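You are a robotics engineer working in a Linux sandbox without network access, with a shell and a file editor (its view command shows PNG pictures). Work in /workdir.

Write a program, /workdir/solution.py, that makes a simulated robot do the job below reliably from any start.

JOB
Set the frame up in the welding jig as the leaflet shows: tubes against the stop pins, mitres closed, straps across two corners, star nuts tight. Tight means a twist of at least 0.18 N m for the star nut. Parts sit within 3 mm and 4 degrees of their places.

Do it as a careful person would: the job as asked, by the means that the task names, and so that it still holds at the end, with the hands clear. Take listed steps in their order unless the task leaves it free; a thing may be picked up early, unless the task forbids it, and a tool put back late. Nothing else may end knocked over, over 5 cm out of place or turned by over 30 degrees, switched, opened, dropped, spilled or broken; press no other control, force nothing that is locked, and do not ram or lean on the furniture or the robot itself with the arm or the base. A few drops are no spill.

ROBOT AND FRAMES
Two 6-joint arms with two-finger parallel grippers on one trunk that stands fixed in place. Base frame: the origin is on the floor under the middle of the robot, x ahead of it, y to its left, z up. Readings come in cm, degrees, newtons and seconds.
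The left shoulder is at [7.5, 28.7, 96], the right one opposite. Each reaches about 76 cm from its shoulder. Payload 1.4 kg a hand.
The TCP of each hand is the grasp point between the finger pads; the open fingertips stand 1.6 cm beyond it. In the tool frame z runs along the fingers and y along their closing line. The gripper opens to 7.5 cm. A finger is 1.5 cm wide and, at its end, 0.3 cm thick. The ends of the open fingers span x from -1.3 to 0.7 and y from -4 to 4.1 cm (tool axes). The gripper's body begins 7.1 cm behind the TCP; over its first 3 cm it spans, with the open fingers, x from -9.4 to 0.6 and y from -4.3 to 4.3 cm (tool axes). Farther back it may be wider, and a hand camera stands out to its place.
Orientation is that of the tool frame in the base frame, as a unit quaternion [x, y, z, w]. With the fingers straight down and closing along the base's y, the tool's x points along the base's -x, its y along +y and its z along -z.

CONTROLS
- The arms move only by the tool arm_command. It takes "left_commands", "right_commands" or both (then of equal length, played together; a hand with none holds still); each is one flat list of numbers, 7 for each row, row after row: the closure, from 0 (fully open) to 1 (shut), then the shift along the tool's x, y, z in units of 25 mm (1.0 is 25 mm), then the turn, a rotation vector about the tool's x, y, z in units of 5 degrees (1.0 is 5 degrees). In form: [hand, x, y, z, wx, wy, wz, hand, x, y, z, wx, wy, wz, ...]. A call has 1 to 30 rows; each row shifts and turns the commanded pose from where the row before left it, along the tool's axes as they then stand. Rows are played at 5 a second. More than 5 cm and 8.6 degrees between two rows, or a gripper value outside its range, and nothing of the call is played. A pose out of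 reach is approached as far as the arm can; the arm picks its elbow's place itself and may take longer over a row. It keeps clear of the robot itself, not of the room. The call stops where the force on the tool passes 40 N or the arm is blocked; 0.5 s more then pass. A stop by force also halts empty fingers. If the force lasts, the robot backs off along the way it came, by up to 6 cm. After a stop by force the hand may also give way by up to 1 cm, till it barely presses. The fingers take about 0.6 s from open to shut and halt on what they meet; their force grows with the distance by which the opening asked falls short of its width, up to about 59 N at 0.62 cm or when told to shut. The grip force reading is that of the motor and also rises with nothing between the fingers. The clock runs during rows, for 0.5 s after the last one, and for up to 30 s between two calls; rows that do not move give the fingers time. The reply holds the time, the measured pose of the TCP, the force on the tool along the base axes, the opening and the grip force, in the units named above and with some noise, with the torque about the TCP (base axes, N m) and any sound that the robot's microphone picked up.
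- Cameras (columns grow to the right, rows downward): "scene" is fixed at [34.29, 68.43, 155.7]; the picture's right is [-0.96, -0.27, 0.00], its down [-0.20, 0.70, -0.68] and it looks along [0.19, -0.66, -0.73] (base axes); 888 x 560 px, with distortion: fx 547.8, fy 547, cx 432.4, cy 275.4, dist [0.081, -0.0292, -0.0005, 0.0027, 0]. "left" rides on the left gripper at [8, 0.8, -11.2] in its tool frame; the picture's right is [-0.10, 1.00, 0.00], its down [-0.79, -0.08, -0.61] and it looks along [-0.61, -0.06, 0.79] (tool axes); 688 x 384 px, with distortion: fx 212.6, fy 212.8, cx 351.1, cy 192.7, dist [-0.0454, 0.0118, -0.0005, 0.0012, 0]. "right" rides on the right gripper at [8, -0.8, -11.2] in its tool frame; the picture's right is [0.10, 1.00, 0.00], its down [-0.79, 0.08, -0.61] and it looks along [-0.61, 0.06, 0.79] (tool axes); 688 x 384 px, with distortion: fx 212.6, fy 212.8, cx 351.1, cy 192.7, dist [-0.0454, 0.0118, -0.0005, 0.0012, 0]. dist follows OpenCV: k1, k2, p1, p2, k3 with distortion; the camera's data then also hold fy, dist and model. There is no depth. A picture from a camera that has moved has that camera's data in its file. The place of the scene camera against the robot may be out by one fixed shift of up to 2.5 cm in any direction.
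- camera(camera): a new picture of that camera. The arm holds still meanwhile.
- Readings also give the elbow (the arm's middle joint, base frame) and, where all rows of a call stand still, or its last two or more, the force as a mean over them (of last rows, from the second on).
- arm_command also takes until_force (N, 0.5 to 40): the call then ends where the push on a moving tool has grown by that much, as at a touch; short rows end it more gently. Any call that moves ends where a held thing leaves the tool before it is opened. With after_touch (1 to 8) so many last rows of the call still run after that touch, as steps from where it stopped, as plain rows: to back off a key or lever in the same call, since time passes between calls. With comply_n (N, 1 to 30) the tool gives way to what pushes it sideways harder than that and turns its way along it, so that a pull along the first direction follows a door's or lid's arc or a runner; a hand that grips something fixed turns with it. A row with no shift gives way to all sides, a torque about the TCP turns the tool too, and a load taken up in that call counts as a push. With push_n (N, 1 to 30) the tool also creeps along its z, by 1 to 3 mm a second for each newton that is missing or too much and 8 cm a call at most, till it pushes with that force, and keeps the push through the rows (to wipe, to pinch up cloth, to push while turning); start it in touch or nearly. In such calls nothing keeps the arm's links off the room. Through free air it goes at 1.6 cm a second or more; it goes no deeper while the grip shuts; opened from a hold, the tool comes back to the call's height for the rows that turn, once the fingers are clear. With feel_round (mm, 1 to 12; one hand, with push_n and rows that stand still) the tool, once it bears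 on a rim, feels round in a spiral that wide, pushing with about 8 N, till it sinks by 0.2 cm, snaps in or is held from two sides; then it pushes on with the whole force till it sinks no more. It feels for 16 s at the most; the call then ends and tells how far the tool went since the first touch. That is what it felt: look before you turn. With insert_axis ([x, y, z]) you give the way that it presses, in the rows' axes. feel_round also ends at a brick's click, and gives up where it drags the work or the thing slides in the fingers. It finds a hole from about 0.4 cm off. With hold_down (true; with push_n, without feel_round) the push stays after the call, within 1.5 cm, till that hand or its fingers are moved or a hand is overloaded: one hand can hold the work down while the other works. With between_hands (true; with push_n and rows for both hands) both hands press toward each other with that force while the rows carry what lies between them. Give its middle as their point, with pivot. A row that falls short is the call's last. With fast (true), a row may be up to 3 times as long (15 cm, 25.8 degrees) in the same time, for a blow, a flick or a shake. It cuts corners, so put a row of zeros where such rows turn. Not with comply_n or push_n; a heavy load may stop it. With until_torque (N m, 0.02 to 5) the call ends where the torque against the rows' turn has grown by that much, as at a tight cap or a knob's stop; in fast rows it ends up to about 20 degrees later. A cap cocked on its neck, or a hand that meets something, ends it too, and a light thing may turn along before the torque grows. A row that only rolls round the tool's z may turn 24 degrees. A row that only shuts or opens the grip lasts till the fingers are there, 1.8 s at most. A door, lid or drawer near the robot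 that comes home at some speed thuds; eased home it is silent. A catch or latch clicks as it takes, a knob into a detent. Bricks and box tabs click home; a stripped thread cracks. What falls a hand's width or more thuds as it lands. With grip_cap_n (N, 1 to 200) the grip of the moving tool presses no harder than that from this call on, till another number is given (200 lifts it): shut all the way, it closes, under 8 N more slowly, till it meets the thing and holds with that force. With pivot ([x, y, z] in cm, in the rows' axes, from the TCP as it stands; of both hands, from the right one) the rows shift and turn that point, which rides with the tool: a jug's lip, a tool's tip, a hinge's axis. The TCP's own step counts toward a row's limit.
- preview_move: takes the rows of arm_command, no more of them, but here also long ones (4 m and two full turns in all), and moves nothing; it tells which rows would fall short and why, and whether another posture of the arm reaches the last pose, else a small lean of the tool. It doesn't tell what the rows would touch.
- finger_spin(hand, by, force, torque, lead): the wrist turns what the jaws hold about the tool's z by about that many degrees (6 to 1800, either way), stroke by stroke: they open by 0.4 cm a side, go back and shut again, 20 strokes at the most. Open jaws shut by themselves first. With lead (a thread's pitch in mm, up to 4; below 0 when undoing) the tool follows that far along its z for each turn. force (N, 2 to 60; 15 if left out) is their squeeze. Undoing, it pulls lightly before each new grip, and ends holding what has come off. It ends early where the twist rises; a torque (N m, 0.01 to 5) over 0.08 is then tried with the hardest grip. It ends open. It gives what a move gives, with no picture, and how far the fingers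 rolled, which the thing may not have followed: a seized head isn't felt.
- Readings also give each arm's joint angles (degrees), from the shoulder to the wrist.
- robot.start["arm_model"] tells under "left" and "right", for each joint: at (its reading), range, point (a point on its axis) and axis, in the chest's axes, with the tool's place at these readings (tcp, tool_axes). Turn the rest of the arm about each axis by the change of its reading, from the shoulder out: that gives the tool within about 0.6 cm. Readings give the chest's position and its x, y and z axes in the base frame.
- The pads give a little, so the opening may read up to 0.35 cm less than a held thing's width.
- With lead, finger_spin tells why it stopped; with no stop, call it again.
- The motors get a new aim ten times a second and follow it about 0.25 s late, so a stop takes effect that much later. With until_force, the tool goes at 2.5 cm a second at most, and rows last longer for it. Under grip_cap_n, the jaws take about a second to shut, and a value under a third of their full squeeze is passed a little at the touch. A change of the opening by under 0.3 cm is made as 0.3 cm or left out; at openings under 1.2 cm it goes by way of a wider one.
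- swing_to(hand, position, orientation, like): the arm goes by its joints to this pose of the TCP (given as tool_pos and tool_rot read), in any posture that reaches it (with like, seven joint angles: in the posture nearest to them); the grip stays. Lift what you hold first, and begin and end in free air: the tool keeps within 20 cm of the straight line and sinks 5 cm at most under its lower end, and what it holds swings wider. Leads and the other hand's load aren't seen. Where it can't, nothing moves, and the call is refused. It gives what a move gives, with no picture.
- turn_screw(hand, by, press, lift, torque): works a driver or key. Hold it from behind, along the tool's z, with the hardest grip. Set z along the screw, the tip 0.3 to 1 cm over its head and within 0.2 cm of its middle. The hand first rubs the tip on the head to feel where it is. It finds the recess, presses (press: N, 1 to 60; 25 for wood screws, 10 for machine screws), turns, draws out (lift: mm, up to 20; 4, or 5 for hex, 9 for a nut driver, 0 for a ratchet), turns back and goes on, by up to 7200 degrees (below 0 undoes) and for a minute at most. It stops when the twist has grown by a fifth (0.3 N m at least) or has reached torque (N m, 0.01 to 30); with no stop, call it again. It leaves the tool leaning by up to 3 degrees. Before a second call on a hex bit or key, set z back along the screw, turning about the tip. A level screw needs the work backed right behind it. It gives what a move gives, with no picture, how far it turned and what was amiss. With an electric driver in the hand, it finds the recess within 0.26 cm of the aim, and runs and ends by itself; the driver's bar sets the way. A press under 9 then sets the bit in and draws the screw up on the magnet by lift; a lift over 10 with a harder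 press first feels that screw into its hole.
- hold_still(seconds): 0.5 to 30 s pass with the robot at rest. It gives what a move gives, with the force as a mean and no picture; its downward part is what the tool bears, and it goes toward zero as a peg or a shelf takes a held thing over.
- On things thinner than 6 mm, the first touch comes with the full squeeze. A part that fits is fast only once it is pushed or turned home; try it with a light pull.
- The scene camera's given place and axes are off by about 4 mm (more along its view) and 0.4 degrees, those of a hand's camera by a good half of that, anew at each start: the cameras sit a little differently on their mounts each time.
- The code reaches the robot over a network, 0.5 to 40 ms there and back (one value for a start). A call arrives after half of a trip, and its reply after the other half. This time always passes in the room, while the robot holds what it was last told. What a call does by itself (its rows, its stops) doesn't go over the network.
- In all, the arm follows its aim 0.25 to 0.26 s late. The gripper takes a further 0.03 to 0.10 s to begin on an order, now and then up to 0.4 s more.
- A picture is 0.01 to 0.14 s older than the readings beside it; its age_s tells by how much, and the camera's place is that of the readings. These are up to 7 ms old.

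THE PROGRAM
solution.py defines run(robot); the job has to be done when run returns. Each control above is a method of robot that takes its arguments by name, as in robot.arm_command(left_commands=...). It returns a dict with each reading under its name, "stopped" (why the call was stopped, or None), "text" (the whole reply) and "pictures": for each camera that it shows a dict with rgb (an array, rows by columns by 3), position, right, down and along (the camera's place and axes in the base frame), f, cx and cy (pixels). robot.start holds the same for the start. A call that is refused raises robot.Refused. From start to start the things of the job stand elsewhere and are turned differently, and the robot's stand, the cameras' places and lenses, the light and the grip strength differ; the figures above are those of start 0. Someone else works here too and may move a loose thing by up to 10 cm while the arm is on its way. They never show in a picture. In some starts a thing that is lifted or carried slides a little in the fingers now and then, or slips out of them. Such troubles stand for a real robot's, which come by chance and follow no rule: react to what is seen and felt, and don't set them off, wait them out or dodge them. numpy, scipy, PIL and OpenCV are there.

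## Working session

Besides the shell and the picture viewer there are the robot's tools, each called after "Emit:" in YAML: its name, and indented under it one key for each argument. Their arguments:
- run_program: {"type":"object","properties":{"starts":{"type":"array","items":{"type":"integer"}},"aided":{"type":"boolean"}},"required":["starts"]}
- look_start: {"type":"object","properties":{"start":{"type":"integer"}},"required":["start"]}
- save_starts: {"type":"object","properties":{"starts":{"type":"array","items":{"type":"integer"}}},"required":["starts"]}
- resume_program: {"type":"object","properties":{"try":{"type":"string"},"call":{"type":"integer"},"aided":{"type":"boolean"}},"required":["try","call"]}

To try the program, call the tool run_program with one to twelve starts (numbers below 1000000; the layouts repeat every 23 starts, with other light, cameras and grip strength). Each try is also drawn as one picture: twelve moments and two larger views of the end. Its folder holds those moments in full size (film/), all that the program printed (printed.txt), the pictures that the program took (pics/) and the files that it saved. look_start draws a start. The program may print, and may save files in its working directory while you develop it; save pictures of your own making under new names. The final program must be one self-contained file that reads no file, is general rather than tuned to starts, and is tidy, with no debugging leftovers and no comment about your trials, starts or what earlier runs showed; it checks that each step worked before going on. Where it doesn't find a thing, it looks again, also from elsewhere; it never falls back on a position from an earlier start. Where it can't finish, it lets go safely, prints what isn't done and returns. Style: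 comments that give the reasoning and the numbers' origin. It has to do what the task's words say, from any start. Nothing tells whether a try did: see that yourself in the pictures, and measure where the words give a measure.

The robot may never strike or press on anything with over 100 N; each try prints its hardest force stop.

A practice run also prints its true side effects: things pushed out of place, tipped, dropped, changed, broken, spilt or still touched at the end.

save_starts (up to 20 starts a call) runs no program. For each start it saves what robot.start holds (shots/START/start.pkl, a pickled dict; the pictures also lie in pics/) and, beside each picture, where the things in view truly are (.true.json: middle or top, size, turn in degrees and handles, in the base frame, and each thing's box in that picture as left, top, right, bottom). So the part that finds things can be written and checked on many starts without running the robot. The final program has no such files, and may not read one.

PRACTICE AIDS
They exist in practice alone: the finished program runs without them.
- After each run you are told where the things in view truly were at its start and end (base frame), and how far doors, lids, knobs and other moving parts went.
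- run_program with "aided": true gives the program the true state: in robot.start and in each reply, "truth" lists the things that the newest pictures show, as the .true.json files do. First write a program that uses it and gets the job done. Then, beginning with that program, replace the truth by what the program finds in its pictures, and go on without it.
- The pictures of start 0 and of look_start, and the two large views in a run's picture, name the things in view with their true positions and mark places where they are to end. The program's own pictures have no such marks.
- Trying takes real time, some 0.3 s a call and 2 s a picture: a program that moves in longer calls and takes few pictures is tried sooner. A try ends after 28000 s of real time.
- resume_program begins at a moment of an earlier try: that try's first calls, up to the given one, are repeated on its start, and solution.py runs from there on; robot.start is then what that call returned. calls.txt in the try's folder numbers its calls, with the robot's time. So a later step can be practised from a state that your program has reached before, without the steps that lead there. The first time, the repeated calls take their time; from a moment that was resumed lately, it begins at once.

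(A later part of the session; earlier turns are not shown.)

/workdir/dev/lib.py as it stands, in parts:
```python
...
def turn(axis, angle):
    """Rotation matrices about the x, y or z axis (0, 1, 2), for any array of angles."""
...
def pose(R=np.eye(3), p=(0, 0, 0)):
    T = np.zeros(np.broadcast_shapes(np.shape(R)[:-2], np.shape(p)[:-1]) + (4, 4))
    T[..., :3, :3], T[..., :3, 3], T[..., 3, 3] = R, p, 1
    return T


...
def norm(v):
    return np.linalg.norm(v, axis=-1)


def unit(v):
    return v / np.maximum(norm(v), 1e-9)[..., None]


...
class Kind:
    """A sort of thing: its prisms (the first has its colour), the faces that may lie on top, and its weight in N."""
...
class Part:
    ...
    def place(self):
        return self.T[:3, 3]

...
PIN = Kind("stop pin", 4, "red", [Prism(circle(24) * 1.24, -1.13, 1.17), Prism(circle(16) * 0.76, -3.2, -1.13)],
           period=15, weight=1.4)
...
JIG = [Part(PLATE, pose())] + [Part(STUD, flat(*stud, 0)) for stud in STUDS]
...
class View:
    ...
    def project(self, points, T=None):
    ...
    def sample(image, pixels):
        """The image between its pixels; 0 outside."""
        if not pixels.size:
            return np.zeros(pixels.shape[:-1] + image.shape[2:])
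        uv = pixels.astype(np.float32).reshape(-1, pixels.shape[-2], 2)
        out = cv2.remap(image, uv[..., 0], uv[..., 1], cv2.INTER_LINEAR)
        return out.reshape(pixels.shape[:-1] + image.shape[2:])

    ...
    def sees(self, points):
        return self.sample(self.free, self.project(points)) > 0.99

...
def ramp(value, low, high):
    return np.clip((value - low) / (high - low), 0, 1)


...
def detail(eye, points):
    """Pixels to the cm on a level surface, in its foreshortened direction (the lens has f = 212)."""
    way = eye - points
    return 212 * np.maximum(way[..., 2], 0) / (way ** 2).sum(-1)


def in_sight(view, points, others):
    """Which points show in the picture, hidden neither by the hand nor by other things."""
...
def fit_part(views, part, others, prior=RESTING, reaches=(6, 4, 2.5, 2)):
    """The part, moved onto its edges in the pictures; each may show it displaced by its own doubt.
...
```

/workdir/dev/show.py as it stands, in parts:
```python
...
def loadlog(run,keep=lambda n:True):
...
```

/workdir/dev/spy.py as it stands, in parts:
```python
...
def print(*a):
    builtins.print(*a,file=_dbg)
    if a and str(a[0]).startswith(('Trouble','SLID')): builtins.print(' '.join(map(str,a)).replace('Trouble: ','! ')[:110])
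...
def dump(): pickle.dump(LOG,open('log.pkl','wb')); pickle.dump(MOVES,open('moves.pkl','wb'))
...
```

Emit:
run_program:
  starts: [68,75,76,91,93,98,99,100]
  aided: true

```text
start 68: the program ran to its end; ended at 1331 s after 634 calls; force stops 0; side effects: none; picture: runs/043_start68/film.png
truly, at the start (base frame, cm): red stop pin middle [50.1, -9.5, 75.2], turned -46.0 degrees; red stop pin middle [58.5, -15.5, 76.7], turned -90.0 degrees; red stop pin middle [68.9, -20.0, 76.2], turned 89.0 degrees; red stop pin middle [66.1, -26.5, 76.2], turned -120.0 degrees; long mitred tube middle [71.1, 27.4, 75.0], turned 64.0 degrees; long mitred tube middle [57.3, 37.8, 75.0], turned -71.0 degrees; short mitred tube middle [41.4, 42.6, 75.0], turned -80.0 degrees; short mitred tube middle [43.2, 29.6, 75.0], turned 35.0 degrees; corner strap middle [42.1, -7.8, 74.5], turned 137.0 degrees; corner strap middle [53.1, -14.4, 74.5], turned -92.0 degrees; star nut middle [56.2, -33.3, 75.0], turned 39.0 degrees; star nut middle [37.9, -17.8, 75.0], turned -4.0 degrees
truly, at the end (base frame, cm): red stop pin middle [53.5, 23.0, 76.8], turned 27.0 degrees; red stop pin middle [43.5, 3.0, 76.8], turned 164.0 degrees; red stop pin middle [48.5, 23.0, 76.8], turned 14.0 degrees; red stop pin middle [43.5, 18.0, 76.8], turned -89.0 degrees; long mitred tube middle [56.3, 10.6, 77.6], turned 90.0 degrees; long mitred tube middle [45.8, 10.5, 77.6], turned -90.0 degrees; short mitred tube middle [51.0, 20.7, 77.6], turned -179.0 degrees; short mitred tube middle [50.9, 0.3, 77.6], turned 0.0 degrees; corner strap middle [48.5, 18.0, 79.1], turned 45.0 degrees; corner strap middle [53.5, 3.0, 79.1], turned -135.0 degrees; star nut middle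 [53.5, 3.0, 80.6], turned 69.0 degrees; star nut middle [48.5, 18.0, 80.6], turned 4.0 degrees
! the stop pin is the other way round
! the short tube is not where it should be
! the left arm cannot reach there
END [634 1331s cpu75] troubles 3 undone 0 [] 391 MB

start 75: the program ran to its end; ended at 1193 s after 567 calls; force stops 0; side effects: none; picture: runs/043_start75/film.png
truly, at the start (base frame, cm): red stop pin middle [59.5, 3.7, 75.2], turned -117.0 degrees; red stop pin middle [61.5, -0.1, 75.2], turned 83.0 degrees; red stop pin middle [65.2, -0.4, 76.2], turned -84.0 degrees; red stop pin middle [63.0, -8.8, 76.2], turned 169.0 degrees; long mitred tube middle [56.8, 51.0, 75.0], turned -101.0 degrees; long mitred tube middle [49.4, 53.4, 75.0], turned -86.0 degrees; short mitred tube middle [38.6, 56.3, 75.0], turned 25.0 degrees; short mitred tube middle [40.8, 43.2, 75.0], turned 138.0 degrees; corner strap middle [38.0, -8.1, 74.5], turned -118.0 degrees; corner strap middle [47.7, -3.4, 74.5], turned -86.0 degrees; star nut middle [32.8, -18.5, 75.0], turned -44.0 degrees; star nut middle [41.1, -16.7, 75.0], turned -98.0 degrees; large gear wheel middle [47.5, -72.2, 74.8], turned -90.0 degrees
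truly, at the end (base frame, cm): red stop pin middle [43.5, 33.0, 76.8], turned -142.0 degrees; red stop pin middle [38.5, 28.0, 76.8], turned 2.0 degrees; red stop pin middle [48.5, 33.0, 76.8], turned -58.0 degrees; long mitred tube middle [51.3, 20.4, 77.6], turned 90.0 degrees; long mitred tube middle [40.8, 20.6, 77.6], turned -90.0 degrees; short mitred tube middle [46.0, 10.4, 77.6], turned 0.0 degrees; short mitred tube middle [46.0, 30.7, 77.6], turned 180.0 degrees; corner strap middle [43.5, 27.9, 79.1], turned -135.0 degrees; corner strap middle [48.6, 13.0, 79.1], turned 46.0 degrees; star nut middle [43.5, 28.0, 80.6], turned -58.0 degrees; star nut middle [48.5, 13.0, 80.6], turned -94.0 degrees; large gear wheel middle [47.5, -72.2, 74.8], turned -90.0 degrees
! the stop pin is the other way round
! the stop pin is the other way round
END [567 1193s cpu77] troubles 2 undone 0 [] 391 MB

start 76: the program ran to its end; ended at 1715 s after 918 calls; force stops 0; side effects: none; picture: runs/043_start76/film.png
truly, at the start (base frame, cm): red stop pin middle [57.5, 3.8, 76.2], turned -141.0 degrees; red stop pin middle [70.5, -4.0, 76.2], turned -48.0 degrees; red stop pin middle [53.8, -9.5, 76.2], turned -91.0 degrees; red stop pin middle [51.9, -20.3, 76.2], turned -54.0 degrees; long mitred tube middle [63.3, 48.2, 75.0], turned -69.0 degrees; long mitred tube middle [52.7, 52.8, 75.0], turned -90.0 degrees; short mitred tube middle [40.4, 57.4, 75.0], turned -123.0 degrees; short mitred tube middle [35.8, 43.5, 75.0], turned 27.0 degrees; corner strap middle [43.9, 0.0, 74.5], turned 58.0 degrees; corner strap middle [51.3, 1.8, 74.5], turned -90.0 degrees; star nut middle [43.7, -23.2, 75.0], turned -139.0 degrees; star nut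 middle [45.4, -16.2, 75.0], turned -47.0 degrees
truly, at the end (base frame, cm): red stop pin middle [48.5, 33.0, 76.8], turned 141.0 degrees; red stop pin middle [43.5, 28.0, 76.8], turned -41.0 degrees; red stop pin middle [53.5, 33.0, 76.8], turned -79.0 degrees; red stop pin middle [43.5, 13.0, 76.8], turned -25.0 degrees; long mitred tube middle [56.2, 20.6, 77.6], turned 91.0 degrees; long mitred tube middle [45.9, 20.5, 77.6], turned -90.0 degrees; short mitred tube middle [50.9, 30.8, 77.6], turned -180.0 degrees; corner strap middle [48.4, 28.0, 79.1], turned -135.0 degrees; star nut middle [48.5, 28.0, 80.6], turned -44.0 degrees; large gear wheel middle [52.5, -72.2, 74.8], turned -90.0 degrees
! the stop pin does not go in
! the stop pin is not where it should be
! the right arm was stopped in row 6 (right hand): the held thing left the tool; the commanded pose is now the
! the right arm was stopped in row 11 (right hand): the held thing left the tool; the commanded pose is now th
! the nut is not on its stud
END [918 1715s cpu94] troubles 5 undone 0 [] 391 MB

start 91: the program ran to its end; ended at 1463 s after 727 calls; force stops 0; side effects: none; picture: runs/043_start91/film.png
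truly, at the start (base frame, cm): red stop pin middle [50.1, -9.5, 75.2], turned -46.0 degrees; red stop pin middle [58.5, -15.5, 76.7], turned -90.0 degrees; red stop pin middle [68.9, -20.0, 76.2], turned 89.0 degrees; red stop pin middle [66.1, -26.5, 76.2], turned -120.0 degrees; long mitred tube middle [71.1, 27.4, 75.0], turned 64.0 degrees; long mitred tube middle [57.3, 37.8, 75.0], turned -71.0 degrees; short mitred tube middle [41.4, 42.6, 75.0], turned -80.0 degrees; short mitred tube middle [43.2, 29.6, 75.0], turned 35.0 degrees; corner strap middle [42.1, -7.8, 74.5], turned 137.0 degrees; corner strap middle [53.1, -14.4, 74.5], turned -92.0 degrees; star nut middle [56.2, -33.3, 75.0], turned 39.0 degrees; star nut middle [37.9, -17.8, 75.0], turned -4.0 degrees
truly, at the end (base frame, cm): red stop pin middle [48.5, 23.0, 76.8], turned -49.0 degrees; red stop pin middle [43.5, 3.0, 76.8], turned 165.0 degrees; red stop pin middle [43.5, 18.0, 76.8], turned 104.0 degrees; red stop pin middle [53.5, 23.0, 76.8], turned 179.0 degrees; long mitred tube middle [56.3, 10.5, 77.6], turned 90.0 degrees; long mitred tube middle [45.8, 10.7, 77.6], turned -90.0 degrees; short mitred tube middle [51.1, 20.7, 77.6], turned 180.0 degrees; short mitred tube middle [51.0, 0.3, 77.6], turned 0.0 degrees; corner strap middle [48.6, 18.0, 79.1], turned 45.0 degrees; corner strap middle [53.6, 3.0, 79.1], turned -135.0 degrees; star nut middle [53.5, 3.0, 80.6], turned 82.0 degrees; star nut middle [48.5, 18.0, 80.6], turned -117.0 degrees
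! the stop pin does not go in
! the stop pin is the other way round
! the short tube is not where it should be
END [727 1463s cpu77] troubles 3 undone 0 [] 391 MB

start 93: the program ran to its end; ended at 1211 s after 563 calls; force stops 0; side effects: none; picture: runs/043_start93/film.png
truly, at the start (base frame, cm): red stop pin middle [55.7, -13.8, 75.2], turned -1.0 degrees; red stop pin middle [59.6, -24.7, 76.7], turned -89.0 degrees; red stop pin middle [59.7, -29.8, 76.7], turned -89.0 degrees; red stop pin middle [50.9, -40.3, 76.2], turned 140.0 degrees; long mitred tube middle [65.3, 36.1, 75.0], turned 82.0 degrees; long mitred tube middle [59.4, 36.8, 75.0], turned -94.0 degrees; short mitred tube middle [46.2, 49.3, 75.0], turned -7.0 degrees; short mitred tube middle [39.4, 25.3, 75.0], turned -178.0 degrees; corner strap middle [39.1, -12.5, 74.5], turned -115.0 degrees; corner strap middle [45.9, -20.5, 74.5], turned -85.0 degrees; star nut middle [35.2, -28.8, 75.0], turned 136.0 degrees; star nut middle [44.6, -29.7, 75.0], turned 123.0 degrees
truly, at the end (base frame, cm): red stop pin middle [48.5, 18.0, 76.8], turned -48.0 degrees; red stop pin middle [43.5, 13.0, 76.8], turned 1.0 degrees; red stop pin middle [53.5, 18.0, 76.8], turned -31.0 degrees; red stop pin middle [43.5, -2.0, 76.8], turned 140.0 degrees; long mitred tube middle [56.2, 5.5, 77.6], turned 90.0 degrees; long mitred tube middle [45.9, 5.6, 77.6], turned -90.0 degrees; short mitred tube middle [50.9, -4.7, 77.6], turned 0.0 degrees; short mitred tube middle [51.1, 15.7, 77.6], turned -179.0 degrees; corner strap middle [48.4, 13.0, 79.1], turned -135.0 degrees; corner strap middle [53.6, -2.0, 79.1], turned -135.0 degrees; star nut middle [53.5, -2.0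, 80.6], turned -134.0 degrees; star nut middle [48.5, 13.0, 80.6], turned 161.0 degrees
END [563 1211s cpu62] troubles 0 undone 0 [] 390 MB

start 98: the program ran to its end; ended at 1196 s after 569 calls; force stops 0; side effects: none; picture: runs/043_start98/film.png
truly, at the start (base frame, cm): red stop pin middle [59.5, 3.7, 75.2], turned -117.0 degrees; red stop pin middle [61.5, -0.1, 75.2], turned 83.0 degrees; red stop pin middle [65.2, -0.4, 76.2], turned -84.0 degrees; red stop pin middle [63.0, -8.8, 76.2], turned 169.0 degrees; long mitred tube middle [56.8, 51.0, 75.0], turned -101.0 degrees; long mitred tube middle [49.4, 53.4, 75.0], turned -86.0 degrees; short mitred tube middle [38.6, 56.3, 75.0], turned 25.0 degrees; short mitred tube middle [40.8, 43.2, 75.0], turned 138.0 degrees; corner strap middle [38.0, -8.1, 74.5], turned -118.0 degrees; corner strap middle [47.7, -3.4, 74.5], turned -86.0 degrees; star nut middle [32.8, -18.5, 75.0], turned -44.0 degrees; star nut middle [41.1, -16.7, 75.0], turned -98.0 degrees; large gear wheel middle [47.5, -72.2, 74.8], turned -90.0 degrees
truly, at the end (base frame, cm): red stop pin middle [43.5, 33.0, 76.8], turned -56.0 degrees; red stop pin middle [38.5, 28.0, 76.8], turned 19.0 degrees; red stop pin middle [48.5, 33.0, 76.8], turned -28.0 degrees; red stop pin middle [38.5, 13.0, 76.8], turned 154.0 degrees; long mitred tube middle [51.4, 20.6, 77.6], turned 90.0 degrees; long mitred tube middle [40.8, 20.5, 77.6], turned -90.0 degrees; short mitred tube middle [46.0, 10.3, 77.6], turned 0.0 degrees; short mitred tube middle [46.0, 30.8, 77.6], turned -180.0 degrees; corner strap middle [43.6, 28.0, 79.1], turned -135.0 degrees; corner strap middle [48.5, 12.9, 79.1], turned 45.0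 degrees; star nut middle [43.5, 28.0, 80.6], turned -41.0 degrees; star nut middle [48.5, 13.0, 80.6], turned -98.0 degrees; large gear wheel middle [47.5, -72.2, 74.8], turned -90.0 degrees
! the stop pin is the other way round
! the stop pin is the other way round
! the stop pin is the other way round
END [569 1196s cpu74] troubles 3 undone 0 [] 390 MB

start 99: the program ran to its end; ended at 1766 s after 859 calls; force stops 0; side effects: none; picture: runs/043_start99/film.png
truly, at the start (base frame, cm): red stop pin middle [57.5, 3.8, 76.2], turned -141.0 degrees; red stop pin middle [70.5, -4.0, 76.2], turned -48.0 degrees; red stop pin middle [53.8, -9.5, 76.2], turned -91.0 degrees; red stop pin middle [51.9, -20.3, 76.2], turned -54.0 degrees; long mitred tube middle [63.3, 48.2, 75.0], turned -69.0 degrees; long mitred tube middle [52.7, 52.8, 75.0], turned -90.0 degrees; short mitred tube middle [40.4, 57.4, 75.0], turned -123.0 degrees; short mitred tube middle [35.8, 43.5, 75.0], turned 27.0 degrees; corner strap middle [43.9, 0.0, 74.5], turned 58.0 degrees; corner strap middle [51.3, 1.8, 74.5], turned -90.0 degrees; star nut middle [43.7, -23.2, 75.0], turned -139.0 degrees; star nut middle [45.4, -16.2, 75.0], turned -47.0 degrees
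truly, at the end (base frame, cm): red stop pin middle [43.5, 28.0, 76.8], turned -160.0 degrees; red stop pin middle [53.5, 33.0, 76.8], turned 56.0 degrees; red stop pin middle [48.5, 33.0, 76.8], turned -147.0 degrees; red stop pin middle [43.5, 13.0, 76.8], turned -70.0 degrees; long mitred tube middle [56.2, 20.5, 77.6], turned 90.0 degrees; long mitred tube middle [45.8, 20.5, 77.6], turned -90.0 degrees; short mitred tube middle [50.8, 30.8, 77.6], turned -180.0 degrees; short mitred tube middle [51.0, 10.4, 77.6], turned 0.0 degrees; corner strap middle [48.4, 28.0, 79.1], turned -135.0 degrees; corner strap middle [53.5, 13.0, 79.1], turned 45.0 degrees; star nut middle [48.5, 28.0, 80.6], turned 4.0 degrees; star nut middle [53.5, 13.0, 81.4], turned -121.0 degrees; large gear wheel middle [52.5, -72.2, 74.8], turned -90.0 degrees
! the fingers stand 0.0 cm apart, which does not fit a stop pin
! the stop pin is not where it should be
! the stop pin is the other way round
! the stop pin is not where it should be
SHOVE [455 938s cpu103] stop pin [ 10. -17.   1.] [-1. -0. -0.]
SHOVE [472 991s cpu108] stop pin [ 11. -17.   1.] [-1. -0.  0.]
! the nut is not on its stud
! the left arm cannot reach there
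! the left arm cannot reach there
END [859 1766s cpu135] troubles 8 undone 1 ['right star nut'] 549 MB

start 100: the program ran to its end; ended at 1417 s after 700 calls; force stops 0; side effects: none; picture: runs/043_start100/film.png
truly, at the start (base frame, cm): red stop pin middle [53.4, -12.8, 75.2], turned 174.0 degrees; red stop pin middle [52.3, -17.8, 75.2], turned -65.0 degrees; red stop pin middle [69.4, -27.1, 76.2], turned -146.0 degrees; red stop pin middle [65.8, -37.8, 76.2], turned 124.0 degrees; long mitred tube middle [63.1, 32.3, 75.0], turned -93.0 degrees; long mitred tube middle [57.6, 38.2, 75.0], turned -95.0 degrees; short mitred tube middle [42.4, 50.5, 75.0], turned -107.0 degrees; short mitred tube middle [40.5, 23.5, 75.0], turned -164.0 degrees; corner strap middle [37.5, -13.3, 74.5], turned -31.0 degrees; corner strap middle [47.9, -13.4, 74.5], turned -85.0 degrees; star nut middle [40.3, -22.0, 75.0], turned 78.0 degrees; star nut middle [51.5, -29.3, 75.0], turned 121.0 degrees
truly, at the end (base frame, cm): red stop pin middle [48.5, 18.0, 76.8], turned -114.0 degrees; red stop pin middle [53.5, 18.0, 76.8], turned -55.0 degrees; red stop pin middle [43.5, -2.0, 76.8], turned -146.0 degrees; red stop pin middle [43.5, 13.0, 76.8], turned 139.0 degrees; long mitred tube middle [56.3, 5.6, 77.6], turned 90.0 degrees; long mitred tube middle [45.8, 5.6, 77.6], turned -90.0 degrees; short mitred tube middle [51.1, 15.8, 77.6], turned -179.0 degrees; short mitred tube middle [50.9, -4.8, 77.6], turned 0.0 degrees; corner strap middle [48.5, 13.0, 79.1], turned 45.0 degrees; corner strap middle [53.5, -1.9, 79.1], turned -135.0 degrees; star nut middle [53.5, -2.0, 80.6], turned -149.0 degrees; star nut middle [48.5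, 13.0, 80.6], turned 155.0 degrees
! the stop pin is not where it should be
! the stop pin does not go in
END [700 1417s cpu75] troubles 2 undone 0 [] 391 MB
```

```bash
cd /workdir; for s in 68 75 91 98 99; do echo "== $s"; grep -B4 -A12 "other way round" runs/043_start$s/dbg.txt | grep -E "LEG|sight|Trouble|FOUND|review stop|true-belief" | cut -c1-150 | grep -v -E "review stop pin \[ ?-?[27]\.[45]" | head -24; done
```

```text
== 68
   sight stop pin [ -0.12   0.09  -0.    46.59 173.87   0.  ] -0.01 0.45 0.5 84
Trouble: the stop pin is the other way round
LEG [180 363s cpu47] L stop pin p0 t0 [ -7.52 -12.47   3.76] lean0 j12 r1.0 [-2.5 12.5  3.8] lean0 j16 r1.4 stop pin at (-2.5, 12.5)
   sight stop pin [-0.    0.01  0.    0.    0.    0.  ] 0.02 0.86 0.82 51
== 75
   sight stop pin [-0.02 -0.01 -0.    0.   -0.    0.  ] -0.0 0.61 0.49 51
LEG [73 165s cpu43] L stop pin p50 t0 [ 19.19 -20.88   3.2 ] lean50 j7 r1.0 [ 2.5 12.5  3.8] lean50 j45 r1.0 stop pin at (2.5, 12.5)
   sight stop pin [  0.03  -0.12  -0.     0.   180.     0.  ] -0.1 0.57 0.62 78
Trouble: the stop pin is the other way round
   review stop pin [ 19.22 -21.     3.2 ] [  -0.02    0.12    0.     -0.   -180.     -0.01] 0.72 122
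   review stop pin [ 14.3  -17.24   1.24] [ 0.03  0.   -0.    0.    0.   -1.03] 0.6 166
   review stop pin [ 16.4  -20.69   1.24] [ 0.04 -0.01 -0.   -0.   -0.    1.39] 0.61 254
LEG [91 222s cpu50] L stop pin p50 t0 [ 19.21 -20.88   3.2 ] lean50 j2 r1.4 [ 2.5 12.5  3.8] lean50 j45 r1.0 stop pin at (2.5, 12.5)
   sight stop pin [ 0.13 -0.09 -0.   -0.   -0.    0.  ] -0.07 0.67 0.67 50
   sight stop pin [ -0.02   0.02   0.   -90.   155.88   0.  ] 0.01 0.59 0.61 84
Trouble: the stop pin is the other way round
LEG [125 286s cpu55] R stop pin p120 t0 [ 16.44 -20.7    1.23] lean33 j6 r0.6 [-14.9  -28.5    1.24] lean30 j38 r2.2 None
   sight stop pin [ 0.48 -0.01  0.    0.   -0.   -1.  ] 0.02 0.7 0.64 84
       true-belief [-0.67 -0.08 -0.3 ] tilt 90 vs 90
== 91
   sight stop pin [ -0.02  -0.01  -0.   -46.59 173.86   0.01] -0.0 0.45 0.47 84
Trouble: the stop pin is the other way round
LEG [266 480s cpu47] R stop pin p-45 t0 [ -1.66 -20.66   1.24] lean45 j57 r1.4 [ -7.5  -12.5    3.76] lean45 j27 r2.2 None
   sight stop pin [-0.06 -0.04  0.    0.   -0.   -0.34] 0.09 0.67 0.67 57
== 98
   sight stop pin [  -0.13   -0.06   -0.   -155.88   90.     -0.  ] -0.01 0.55 0.55 84
Trouble: the stop pin is the other way round
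   review stop pin [ 2.61 12.54  3.8 ] [  -0.06   -0.02   -0.   -155.88   90.     -0.01] 0.89 97
LEG [129 267s cpu48] R stop pin p120 t0 [ 16.41 -20.69   1.24] lean33 j6 r0.6 [-15.1  -28.5    1.24] lean30 j38 r2.2 None
   sight stop pin [ 0.48  0.14 -0.    0.   -0.   -1.14] -0.04 0.69 0.6 84
       true-belief [-0.67 -0.06  0.03] tilt 90 vs 89
       true-belief [ 0.01 -0.19 -0.06] tilt 90 vs 90
       true-belief [ 0.05 -0.2  -0.12] tilt 90 vs 90
   sight stop pin [ -0.42  -0.38  -0.   150.75  86.47  46.57] -0.04 0.61 0.55 61
Trouble: the stop pin is the other way round
   review stop pin [-15.52  37.15   1.24] [  0.01  -0.12  -0.   151.36  85.29  46.55] 0.58 212
LEG [205 408s cpu55] L stop pin p50 t0 [-15.5   37.04   1.24] lean40 j15 r2.2 [-2.5 12.5  3.8] lean50 j28 r1.4 stop pin at (-2.5, 12.5)
   sight stop pin [ 0.06 -0.11 -0.    0.    0.   -0.84] -0.02 0.56 0.57 73
   sight stop pin [ -0.11  -0.04  -0.    46.59 173.87  -0.  ] 0.0 0.46 0.57 84
Trouble: the stop pin is the other way round
LEG [237 462s cpu58] L short tube p0 t0 [-5.17 22.68  1.  ] lean0 j39 r2.2 [ 0.   10.25  3.6 ] lean0 j24 r0.2 left tube
   sight short tube [-0.06  0.02  0.   -0.   -0.   -0.42] 0.02 0.96 0.96 54
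== 99
   sight stop pin [   0.14   -0.04   -0.    -46.59 -173.86   -0.  ] -0.17 0.44 0.29 73
Trouble: the stop pin is the other way round
   review stop pin [ 10.51 -16.33   1.24] [ 0.01  0.05 -0.   -0.   -0.    0.34] 0.38 58
   review stop pin [ -7.13 -12.42   3.76] [  -0.39   -0.06    0.    -46.59 -173.86   -0.01] 0.85 151
LEG [355 675s cpu77] L stop pin p0 t0 [ -7.53 -12.48   3.76] lean0 j12 r1.4 [ 2.5 12.5  3.8] lean0 j13 r1.0 stop pin at (2.5, 12.5)
   sight stop pin [ 0.03  0.01  0.   -0.   -0.   -0.  ] 0.01 0.89 0.86 51
```

```bash
cd /workdir/dev && cat > r7.py <<'EOF'
from show import *
import sys,glob
def shank_shown(view,part,others):
    axis,eye=part.T[:3,2],view.T[:3,3]
    across=unit(np.cross(axis,eye-part.place))
    pts=part.place-np.linspace(1.7,2.8,4)[:,None,None]*axis+np.array([-1.15,-.5,-.25,0,.25,.5,1.15])[:,None]*across
    seen=in_sight(view,pts.reshape(-1,3),others+[Part(HEAD,part.T)]).reshape(4,7).all(1)
    col=np.log(view.sample(view.rgb,view.project(pts))+8)
    c=norm(col[:,1:-1,None]-col[:,None,[0,-1]]).min(-1).max(-1)
    return c,seen
HEAD=Kind('h',1,'red',PIN.prisms[:1])
out=[]
for run in sys.argv[1:]:
    run=run.split('/')[-1]
    for v in loadlog(run,lambda n:n<330):
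        for p in v.parts+([v.load] if v.load else []):
            if p.kind is PIN and abs(p.T[2,2])<.5 and detail(v.T[:3,3],p.place)>4 and v.sees(p.place[None])[0]:
                tr=[t for t in v.e['truth'] if t['name']=='red stop pin']
                o=JIG+[q for q in v.parts if q is not p]; a=fit_part([v],p,o) if p is not v.load else p
                if p is not v.load and a.fit<.33: continue
                T=getattr(a,'apparent',a.T); r=[shank_shown(v,Part(PIN,T@pose(turn(1,k))),o) for k in (0,180)]
                out.append((run[:3]+'_'+run[9:],v.n,p is v.load,p.place.round(0)[:2],[c[s].round(2) for c,s in r]))
pickle.dump(out,open('/tmp/o.pkl','wb'))
A=np.concatenate([x[4][0] for x in out]); B=np.concatenate([x[4][1] for x in out]); print(len(out),np.percentile(A,(2,5,10,25,50)),np.percentile(B,(50,75,90,95,98)))
for x in sorted(out,key=lambda x:(ramp(x[4][0],.15,.45)-.5).sum()-(ramp(x[4][1],.15,.45)-.5).sum())[:22]: print(*x)
EOF
python3 r7.py ../runs/043_start{68,75,91,93,98,99,100} ../runs/040_start{68,70,72,75,76,77} ../runs/039_start59
```

```text
147 [0.12 0.23 0.52 0.83 1.11] [0.5  1.2  1.56 1.73 2.04]
043_98 201 False [-16.  37.] [array([0.2 , 0.11, 0.12, 0.13], dtype=float32), array([1.4 , 1.47, 1.37, 1.14], dtype=float32)]
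043_98 203 False [-16.  37.] [array([0.15, 0.06], dtype=float32), array([1.31, 1.24, 1.22, 1.1 ], dtype=float32)]
040_75 85 False [ 16. -21.] [array([0.13], dtype=float32), array([1.04, 1.22, 1.28, 1.24], dtype=float32)]
043_68 97 False [ -2. -21.] [array([], dtype=float32), array([1.13, 1.34, 1.47, 1.65], dtype=float32)]
043_75 154 False [-15. -28.] [array([], dtype=float32), array([1.11, 1.56, 1.64, 1.82], dtype=float32)]
043_75 228 False [-15. -28.] [array([], dtype=float32), array([0.94, 1.62, 1.6 , 1.66], dtype=float32)]
043_91 270 False [ -2. -21.] [array([], dtype=float32), array([1.  , 1.36, 1.34, 1.52], dtype=float32)]
043_93 58 False [  5. -20.] [array([], dtype=float32), array([1.21, 0.65, 0.6 , 0.68], dtype=float32)]
043_93 62 False [  5. -20.] [array([], dtype=float32), array([1.06, 1.21, 1.13, 1.08], dtype=float32)]
043_93 155 False [-15. -10.] [array([], dtype=float32), array([0.77, 1.32, 1.56, 2.04], dtype=float32)]
043_98 154 False [-14. -29.] [array([], dtype=float32), array([0.91, 1.3 , 1.55, 1.64], dtype=float32)]
043_98 205 False [-16.  37.] [array([], dtype=float32), array([1.24, 1.07, 1.03, 0.96], dtype=float32)]
043_99 191 False [-15. -40.] [array([], dtype=float32), array([0.98, 1.39, 1.52, 1.92], dtype=float32)]
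043_100 90 False [ -3. -30.] [array([], dtype=float32), array([1.16, 1.59, 1.67, 1.71], dtype=float32)]
040_68 82 False [ -2. -21.] [array([], dtype=float32), array([1.17, 1.42, 1.51, 1.69], dtype=float32)]
040_70 152 False [-16. -14.] [array([], dtype=float32), array([1.07, 1.08, 1.37, 1.73], dtype=float32)]
040_72 141 False [-12. -31.] [array([], dtype=float32), array([0.58, 0.98, 1.15, 1.31], dtype=float32)]
040_75 45 False [ 16. -21.] [array([], dtype=float32), array([1.26, 1.35, 2.8 , 2.25], dtype=float32)]
040_75 50 False [ 16. -21.] [array([], dtype=float32), array([1.22, 1.27, 2.85, 2.38], dtype=float32)]
040_75 79 False [ 16. -21.] [array([], dtype=float32), array([1.19, 1.42, 1.25, 1.09], dtype=float32)]
040_75 99 False [ 16. -21.] [array([], dtype=float32), array([1.77, 0.54, 0.57, 0.66], dtype=float32)]
040_75 147 False [-12. -22.] [array([], dtype=float32), array([0.92, 1.5 , 1.66, 1.91], dtype=float32)]
```

```bash
cd /workdir; wc -l src/*.py; ls runs | tail -20; cat dev/build.sh
```

```text
   113 src/00_head.py
   146 src/10_parts.py
    54 src/15_hand.py
   224 src/20_view.py
   287 src/25_find.py
   286 src/30_arm.py
   202 src/40_plan.py
   231 src/50_bench.py
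   278 src/60_hands.py
   289 src/70_job.py
     7 src/90_run.py
  2117 total
039_start64
039_start65
040_start66
040_start67
040_start68
040_start70
040_start72
040_start75
040_start76
040_start77
041_start76
042_start76
043_start100
043_start68
043_start75
043_start76
043_start91
043_start93
043_start98
043_start99
#!/bin/bash
# build.sh [main-file]: library + spy + given main (or the real one, without the debug lines)
cd /workdir
if [ -n "$1" ]; then cat src/[0-8]*.py dev/spy.py "$@" > solution.py; else cat src/*.py | grep -v '#DBG$' > solution.py; fi
cat src/[0-8]*.py > dev/lib.py
python3 -m py_compile solution.py
```

```bash
cd /workdir; cat src/00_head.py src/10_parts.py src/15_hand.py
```

```text
"""Sets a mitred frame up in the welding jig: pins, tubes, straps, star nuts.

Lengths are in cm and angles in degrees.  All places are given in the jig's frame: its
origin is on the table under the plate's middle, x points away from the yellow edge,
y to the left and z up.  The plate's grid of holes is the yardstick: every picture of a
hand camera that shows it corrects that arm's model.
"""
from collections import namedtuple

import cv2
import numpy as np
from scipy import ndimage
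from scipy.linalg import block_diag
from scipy.spatial import ConvexHull
from scipy.spatial.transform import Rotation

DEG = np.pi / 180
UP = np.array([0.0, 0.0, 1.0])


class Trouble(Exception):
    """A step did not go as planned; the caller looks again and tries anew."""


class Stopped(Trouble):
    """The robot ended a move early."""


# ---------------------------------------------------------------- poses

def turn(axis, angle):
    """Rotation matrices about the x, y or z axis (0, 1, 2), for any array of angles."""
    c, s = np.cos(np.multiply(angle, DEG)), np.sin(np.multiply(angle, DEG))
    i, j = (axis + 1) % 3, (axis + 2) % 3
    R = np.zeros(np.shape(angle) + (3, 3))
    R[..., axis, axis], R[..., i, i], R[..., j, j], R[..., i, j], R[..., j, i] = 1, c, c, -s, s
    return R


def pose(R=np.eye(3), p=(0, 0, 0)):
    T = np.zeros(np.broadcast_shapes(np.shape(R)[:-2], np.shape(p)[:-1]) + (4, 4))
    T[..., :3, :3], T[..., :3, 3], T[..., 3, 3] = R, p, 1
    return T


def inverse(T):
    return np.linalg.inv(T)


def apply(T, points):
    """Points carried by a pose; for an array of poses, all the points by each."""
    shift = T[:3, 3] if T.ndim == 2 else T[..., None, :3, 3]
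    return np.asarray(points) @ np.swapaxes(T[..., :3, :3], -1, -2) + shift


def shifted(T, shift):
    T = T.copy()
    T[..., :3, 3] += shift
    return T


def nudged(T, step):
    """T shifted by step[:3] and turned about its own origin by the rotation vector step[3:]."""
    R = cv2.Rodrigues(np.asarray(step[3:], float) * DEG)[0]
    return pose(R @ T[:3, :3], T[:3, 3] + step[:3])


def gap(A, B):
    """The step that nudges A onto B."""
    spin = Rotation.from_matrix(B[:3, :3] @ A[:3, :3].T).as_rotvec(degrees=True)
    return np.r_[B[:3, 3] - A[:3, 3], spin]


def norm(v):
    return np.linalg.norm(v, axis=-1)


def unit(v):
    return v / np.maximum(norm(v), 1e-9)[..., None]


def heading(v):
    return np.degrees(np.arctan2(v[1], v[0]))


def wrap(angle, period=360):
    return (angle + period / 2) % period - period / 2


def flat(x, y, z, yaw=0.0):
    return pose(turn(2, yaw), (x, y, z))


def circle(count):
    """Unit vectors evenly round the z axis."""
    return turn(2, np.arange(count) * 360 / count)[:, :, 0]


def pointing(yaw, lean=0.0, toward=0.0):
    """Fingers down, turned by yaw, then their tips swung out by lean toward a heading."""
    return turn(2, toward) @ turn(1, -lean) @ turn(2, yaw - toward) @ turn(1, 180)


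def eased(count):
    """Shares of a way, the last being 1, in steps that are half as long at both ends."""
    share = np.arange(1, count + 1) / count
    return 0.5 * share + 0.5 * share ** 2 * (3 - 2 * share)


def slopes(function, count, step=1e-3):
    """A function's value at zero and its Jacobian there."""
    value = function(np.zeros(count))
    return value, np.stack([(function(e) - value) / step for e in np.eye(count) * step], -1)


# ---------------------------------------------------------------- the jig and its parts

SQUARE = [(1, 1), (-1, 1), (-1, -1), (1, -1)]


def at_height(outline, z):
    return np.c_[outline, np.full(len(outline), z)]


def planes_round(corners):
    """The faces of the corners' convex hull, as rows of outward normal and offset."""
    return np.unique(ConvexHull(corners).equations.round(4), axis=0)


def rounded(length, width, radius):
    arcs = circle(16)[:, :2].reshape(4, 4, 2)
    arcs = np.concatenate([arcs, np.roll(arcs, -1, 0)[:, :1]], 1)
    middles = np.multiply(SQUARE, (length / 2 - radius, width / 2 - radius))
    return (middles[:, None] + radius * arcs).reshape(-1, 2)


def mitred(length):
    """A tube from above, its long side toward +y."""
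    return [(length / 2, 1), (-length / 2, 1), (2 - length / 2, -1), (length / 2 - 2, -1)]


def divided(corners):
    """A closed outline with its sides cut into pieces of 0.5 cm at most: one look at a picture for each."""
    corners = np.array(corners, float)[:, :2]
    return np.vstack([np.linspace(a, b, int(norm(b - a) / 0.5) + 1, endpoint=False)
                      for a, b in zip(corners, np.roll(corners, -1, 0))])


def rim(outline, z):
    """The pieces of an anticlockwise outline at the height z, as (points, outward, along)."""
    after = np.roll(outline, -1, 0)
    along = at_height(unit(after - outline), 0)
    return np.stack([at_height((outline + after) / 2, z), np.cross(along, UP), along])


class Face:
    """A flat side by which a thing is known: its outline at the height z and circles (radius, z), rolled about x."""

    def __init__(self, corners, z, circles=(), roll=0):
        R = turn(0, roll)
        self.normal, self.rim = R[:, 2], rim(divided(corners), z) @ R.T
        self.circles = np.concatenate([np.zeros((3, 0, 3))] + [
            np.stack([circle(12) * radius + height * UP, circle(12), np.cross(UP, circle(12))])
            for radius, height in circles], 1) @ R.T


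class Prism:
    """An outline in x and y (anticlockwise), drawn out from the height low to high."""

    def __init__(self, corners, low, high):
        corners = np.array(corners, float)[:, :2]
        self.outline, self.low, self.high = divided(corners), low, high
        self.corners = np.vstack([at_height(corners, low), at_height(corners, high)])
        self.points = np.vstack([at_height(self.outline, low), at_height(self.outline, high)])
        self.planes, self.rim = planes_round(self.corners), rim(self.outline, high)

    def edges(self, eye):
        """All pieces of edge that face the eye, like rim as (points, outward, along)."""
        middle, normal, along = self.rim
        front, found = ((eye - middle) * normal).sum(1) > 0, []
        for z, way in ((self.high, 1), (self.low, -1)):
            if (eye[2] - z) * way > 0:
                found.append(np.stack([at_height(middle[:, :2], z), normal, along]))
            else:
                found.append(np.stack([at_height(middle[:, :2], z), way * UP + 0 * normal, along])[:, front])
        for z in np.arange(self.low + 0.25, self.high - 0.2, 0.25):
            found.append(np.stack([at_height(self.outline, z), normal + np.roll(normal, 1, 0),
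                                   UP + 0 * normal])[:, front != np.roll(front, 1)])
        return np.concatenate(found, 1)

    def blocks(self, eye, points):
        """Which of the points the prism hides from the eye; its outer 0.5 mm do not count."""
        a = self.planes[:, :3] @ eye + self.planes[:, 3] + 0.05
        b = points @ self.planes[:, :3].T + self.planes[:, 3] + 0.05
        share = a / np.where(a == b, 1e-9, a - b)
        return np.where(a > b, share, 0).max(1, initial=0) < np.where(a > b, 1, share).min(1, initial=1)


class Kind:
    """A sort of thing: its prisms (the first has its colour), the faces that may lie on top, and its weight in N."""

    def __init__(self, name, count, tint, prisms, faces=(), period=360, weight=0.0, bore=0.0):
        self.name, self.count, self.tint, self.prisms, self.period = name, count, tint, prisms, period
        self.weight, self.bore = weight, bore
        self.top, self.bottom = prisms[0].high, min(prism.low for prism in prisms)
        self.points = np.vstack([prism.points for prism in prisms])
        self.faces = faces or [Face(prisms[0].outline, self.top)]


def tube(name, length, weight):
    """A square tube; rolled over, it shows its long or its short wall."""
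    walls = [Face(np.multiply(SQUARE, (wall / 2, 1)), 1, roll=roll) for wall, roll in ((length, -90), (length - 4, 90))]
    return Kind(name, 2, "grey", [Prism(mitred(length), -1, 1)], [Face(mitred(length), 1)] + walls, weight=weight)


class Part:
    def __init__(self, kind, T):
        self.kind, self.T = kind, T

    @property
    def place(self):
        return self.T[:3, 3]

    def distance(self, points):
        """How far the points lie outside the part's first prism; below 0 inside it."""
        planes = self.kind.prisms[0].planes
        return (apply(inverse(self.T), points) @ planes[:, :3].T + planes[:, 3]).max(-1)

    def hides(self, eye, points):
        back = inverse(self.T)
        return np.any([prism.blocks(apply(back, eye), apply(back, points)) for prism in self.kind.prisms], 0)


# All sizes were measured in the hand cameras' pictures, against the holes' pitch of 5 cm.
TABLE_HEIGHT = 74.0
PLATE_TOP, PLATE_HALF, HOLE_RADIUS = 2.6, (10.0, 15.0), 0.8
STUDS = np.array([(-2.5, 7.5), (2.5, -7.5)])
# The holes' rims are eased, so their dark begins 0.4 mm under the plate's top.
HOLES = np.array([(x, y, PLATE_TOP - 0.04) for x in np.arange(-7.5, 8, 5) for y in np.arange(-12.5, 13, 5)
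                  if norm(STUDS - (x, y)).min() > 1])
STUD_TOP = PLATE_TOP + 4.7
NUT_WIDTH = 3.75
STAR = circle(36) * (1.67 + 0.22 * np.cos(np.arange(36) * 60 * DEG))[:, None]
BAR = rounded(9.75, 2.15, 0.87)

# A pin's head is 2.4 cm high; its chamfers make it look a little lower.
PIN = Kind("stop pin", 4, "red", [Prism(circle(24) * 1.24, -1.13, 1.17), Prism(circle(16) * 0.76, -3.2, -1.13)],
           period=15, weight=1.4)
LONG, SHORT = TUBES = tube("long tube", 22.35, 2.7), tube("short tube", 12.35, 1.4)
STRAP = Kind("strap", 2, "yellow", [Prism(BAR, -0.5, 0.5)], [Face(BAR, 0.5, [(0.48, 0.5)])], 180, weight=1.5, bore=0.48)
NUT = Kind("star nut", 2, "grey", [Prism(STAR, -0.05, 1.05), Prism(circle(12) * 0.9, -1.05, -0.05)],
           [Face(STAR, 1.05, [(0.38, 1.05), (0.66, 1.05)]), Face(STAR, 0.05, [(0.38, 1.05), (0.9, 1.05)], 180)], 60, bore=0.66)
HOLDER = Kind("pin holder", 1, "green", [Prism(rounded(20.8, 5.6, 0.6), -1.2, 1.2)], period=180)
PLATE = Kind("plate", 1, "grey", [Prism(rounded(2 * PLATE_HALF[0], 2 * PLATE_HALF[1], 0.3), 0, PLATE_TOP)])
STUD = Kind("stud", 2, "grey", [Prism(circle(8) * 0.42, PLATE_TOP + 1.3, STUD_TOP),
                                Prism(circle(6) * 0.8, PLATE_TOP, PLATE_TOP + 1.3)])
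STUD.points = np.vstack([at_height(circle(8)[:, :2] * 0.42, z) for z in np.arange(STUD_TOP, PLATE_TOP, -0.8)]
                        + [STUD.prisms[1].points])
JIG = [Part(PLATE, pose())] + [Part(STUD, flat(*stud, 0)) for stud in STUDS]


# ---------------------------------------------------------------- the hand's shape

FULL_OPENING, FINGERTIP = 7.5, 1.6
# A finger as the hand's camera shows it, from tip to root, in the tool's frame: the height
# z, where its back edge lies in x, and its thickness.  Its front edge stays at x = 0.6.
FINGER = np.array([(1.6, -0.44, 0.30), (0, -1.83, 0.52), (-2, -3.08, 1.09), (-4, -6.0, 1.97),
                   (-5.3, -9.3, 2.45), (-6.6, -9.3, 2.75)])
FINGER_FRONT = 0.6


def box(*spans):
    return np.array(np.meshgrid(*spans)).reshape(3, -1).T


def hand_solids(opening):
    """The corners of the convex pieces that the fingers and the gripper's body consist of."""
    sections = [box((back, FINGER_FRONT), (opening / 2, opening / 2 + thick), z) for z, back, thick in FINGER]
    pieces = [np.vstack(sections[:3]), np.vstack(sections[2:])]
    return pieces + [piece * (1, -1, 1) for piece in pieces] + [box((-9.4, 0.7), (-4.6, 4.6), (-6.6, -20))]


def finger_points(opening):
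    """Points over both fingers, the tips first, so close that no stud passes between them."""
    points = []
    for z in np.r_[FINGERTIP:-3:-0.4, -3.5:-7:-0.8]:
        back, thick = (np.interp(-z, -FINGER[:, 0], FINGER[:, k]) for k in (1, 2))
        across = np.linspace(back, FINGER_FRONT, int((FINGER_FRONT - back) / 1.1) + 2)
        points.append(box(across, np.outer((1, -1), (opening / 2, opening / 2 + thick)).ravel(), z))
    return np.vstack(points)


# The gripper's body, and the camera, which sits at (8, -11.2) and looks 37.6 degrees toward
# the fingers.  Their lowest edges were felt out on the bench with the hand leaning both ways.
BODY_POINTS = np.vstack([box(np.linspace(-10.2, 1.2, 11), np.linspace(-5, 5, 9), -6.3),
                         box((-10.2, 1.2), np.linspace(-5, 5, 9), (-8, -10)),
                         box(np.linspace(-1.8, 1.8, 4), np.linspace(-2.6, 2.6, 5), (-2.2, -0.9, 0.4, 1.6))
                         @ turn(1, 37.6) + (8, 0, -11.2)])


def hand_points(opening):
    return np.vstack([finger_points(opening), BODY_POINTS])


def finger_outline(opening):
    """The fingers' edges that the camera sees against the room: (points, outward, along)."""
    z, back, thick = FINGER[::-1].T
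    front_z, back_z = np.linspace(1.1, -5, 22), np.linspace(1.3, -2, 14)
    front = np.c_[np.full(22, FINGER_FRONT), opening / 2 + np.interp(front_z, z, thick), front_z]
    rear = np.c_[np.interp(back_z, z, back), np.full(14, opening / 2), back_z]
    edges = np.array([np.r_[front, rear], np.repeat([(0, 1, 0), (0, -1, 0)], (22, 14), 0),
                      unit(np.r_[np.gradient(front, axis=0), np.gradient(rear, axis=0)])])
    return np.concatenate([edges, edges * (1, -1, 1)], 1)
```

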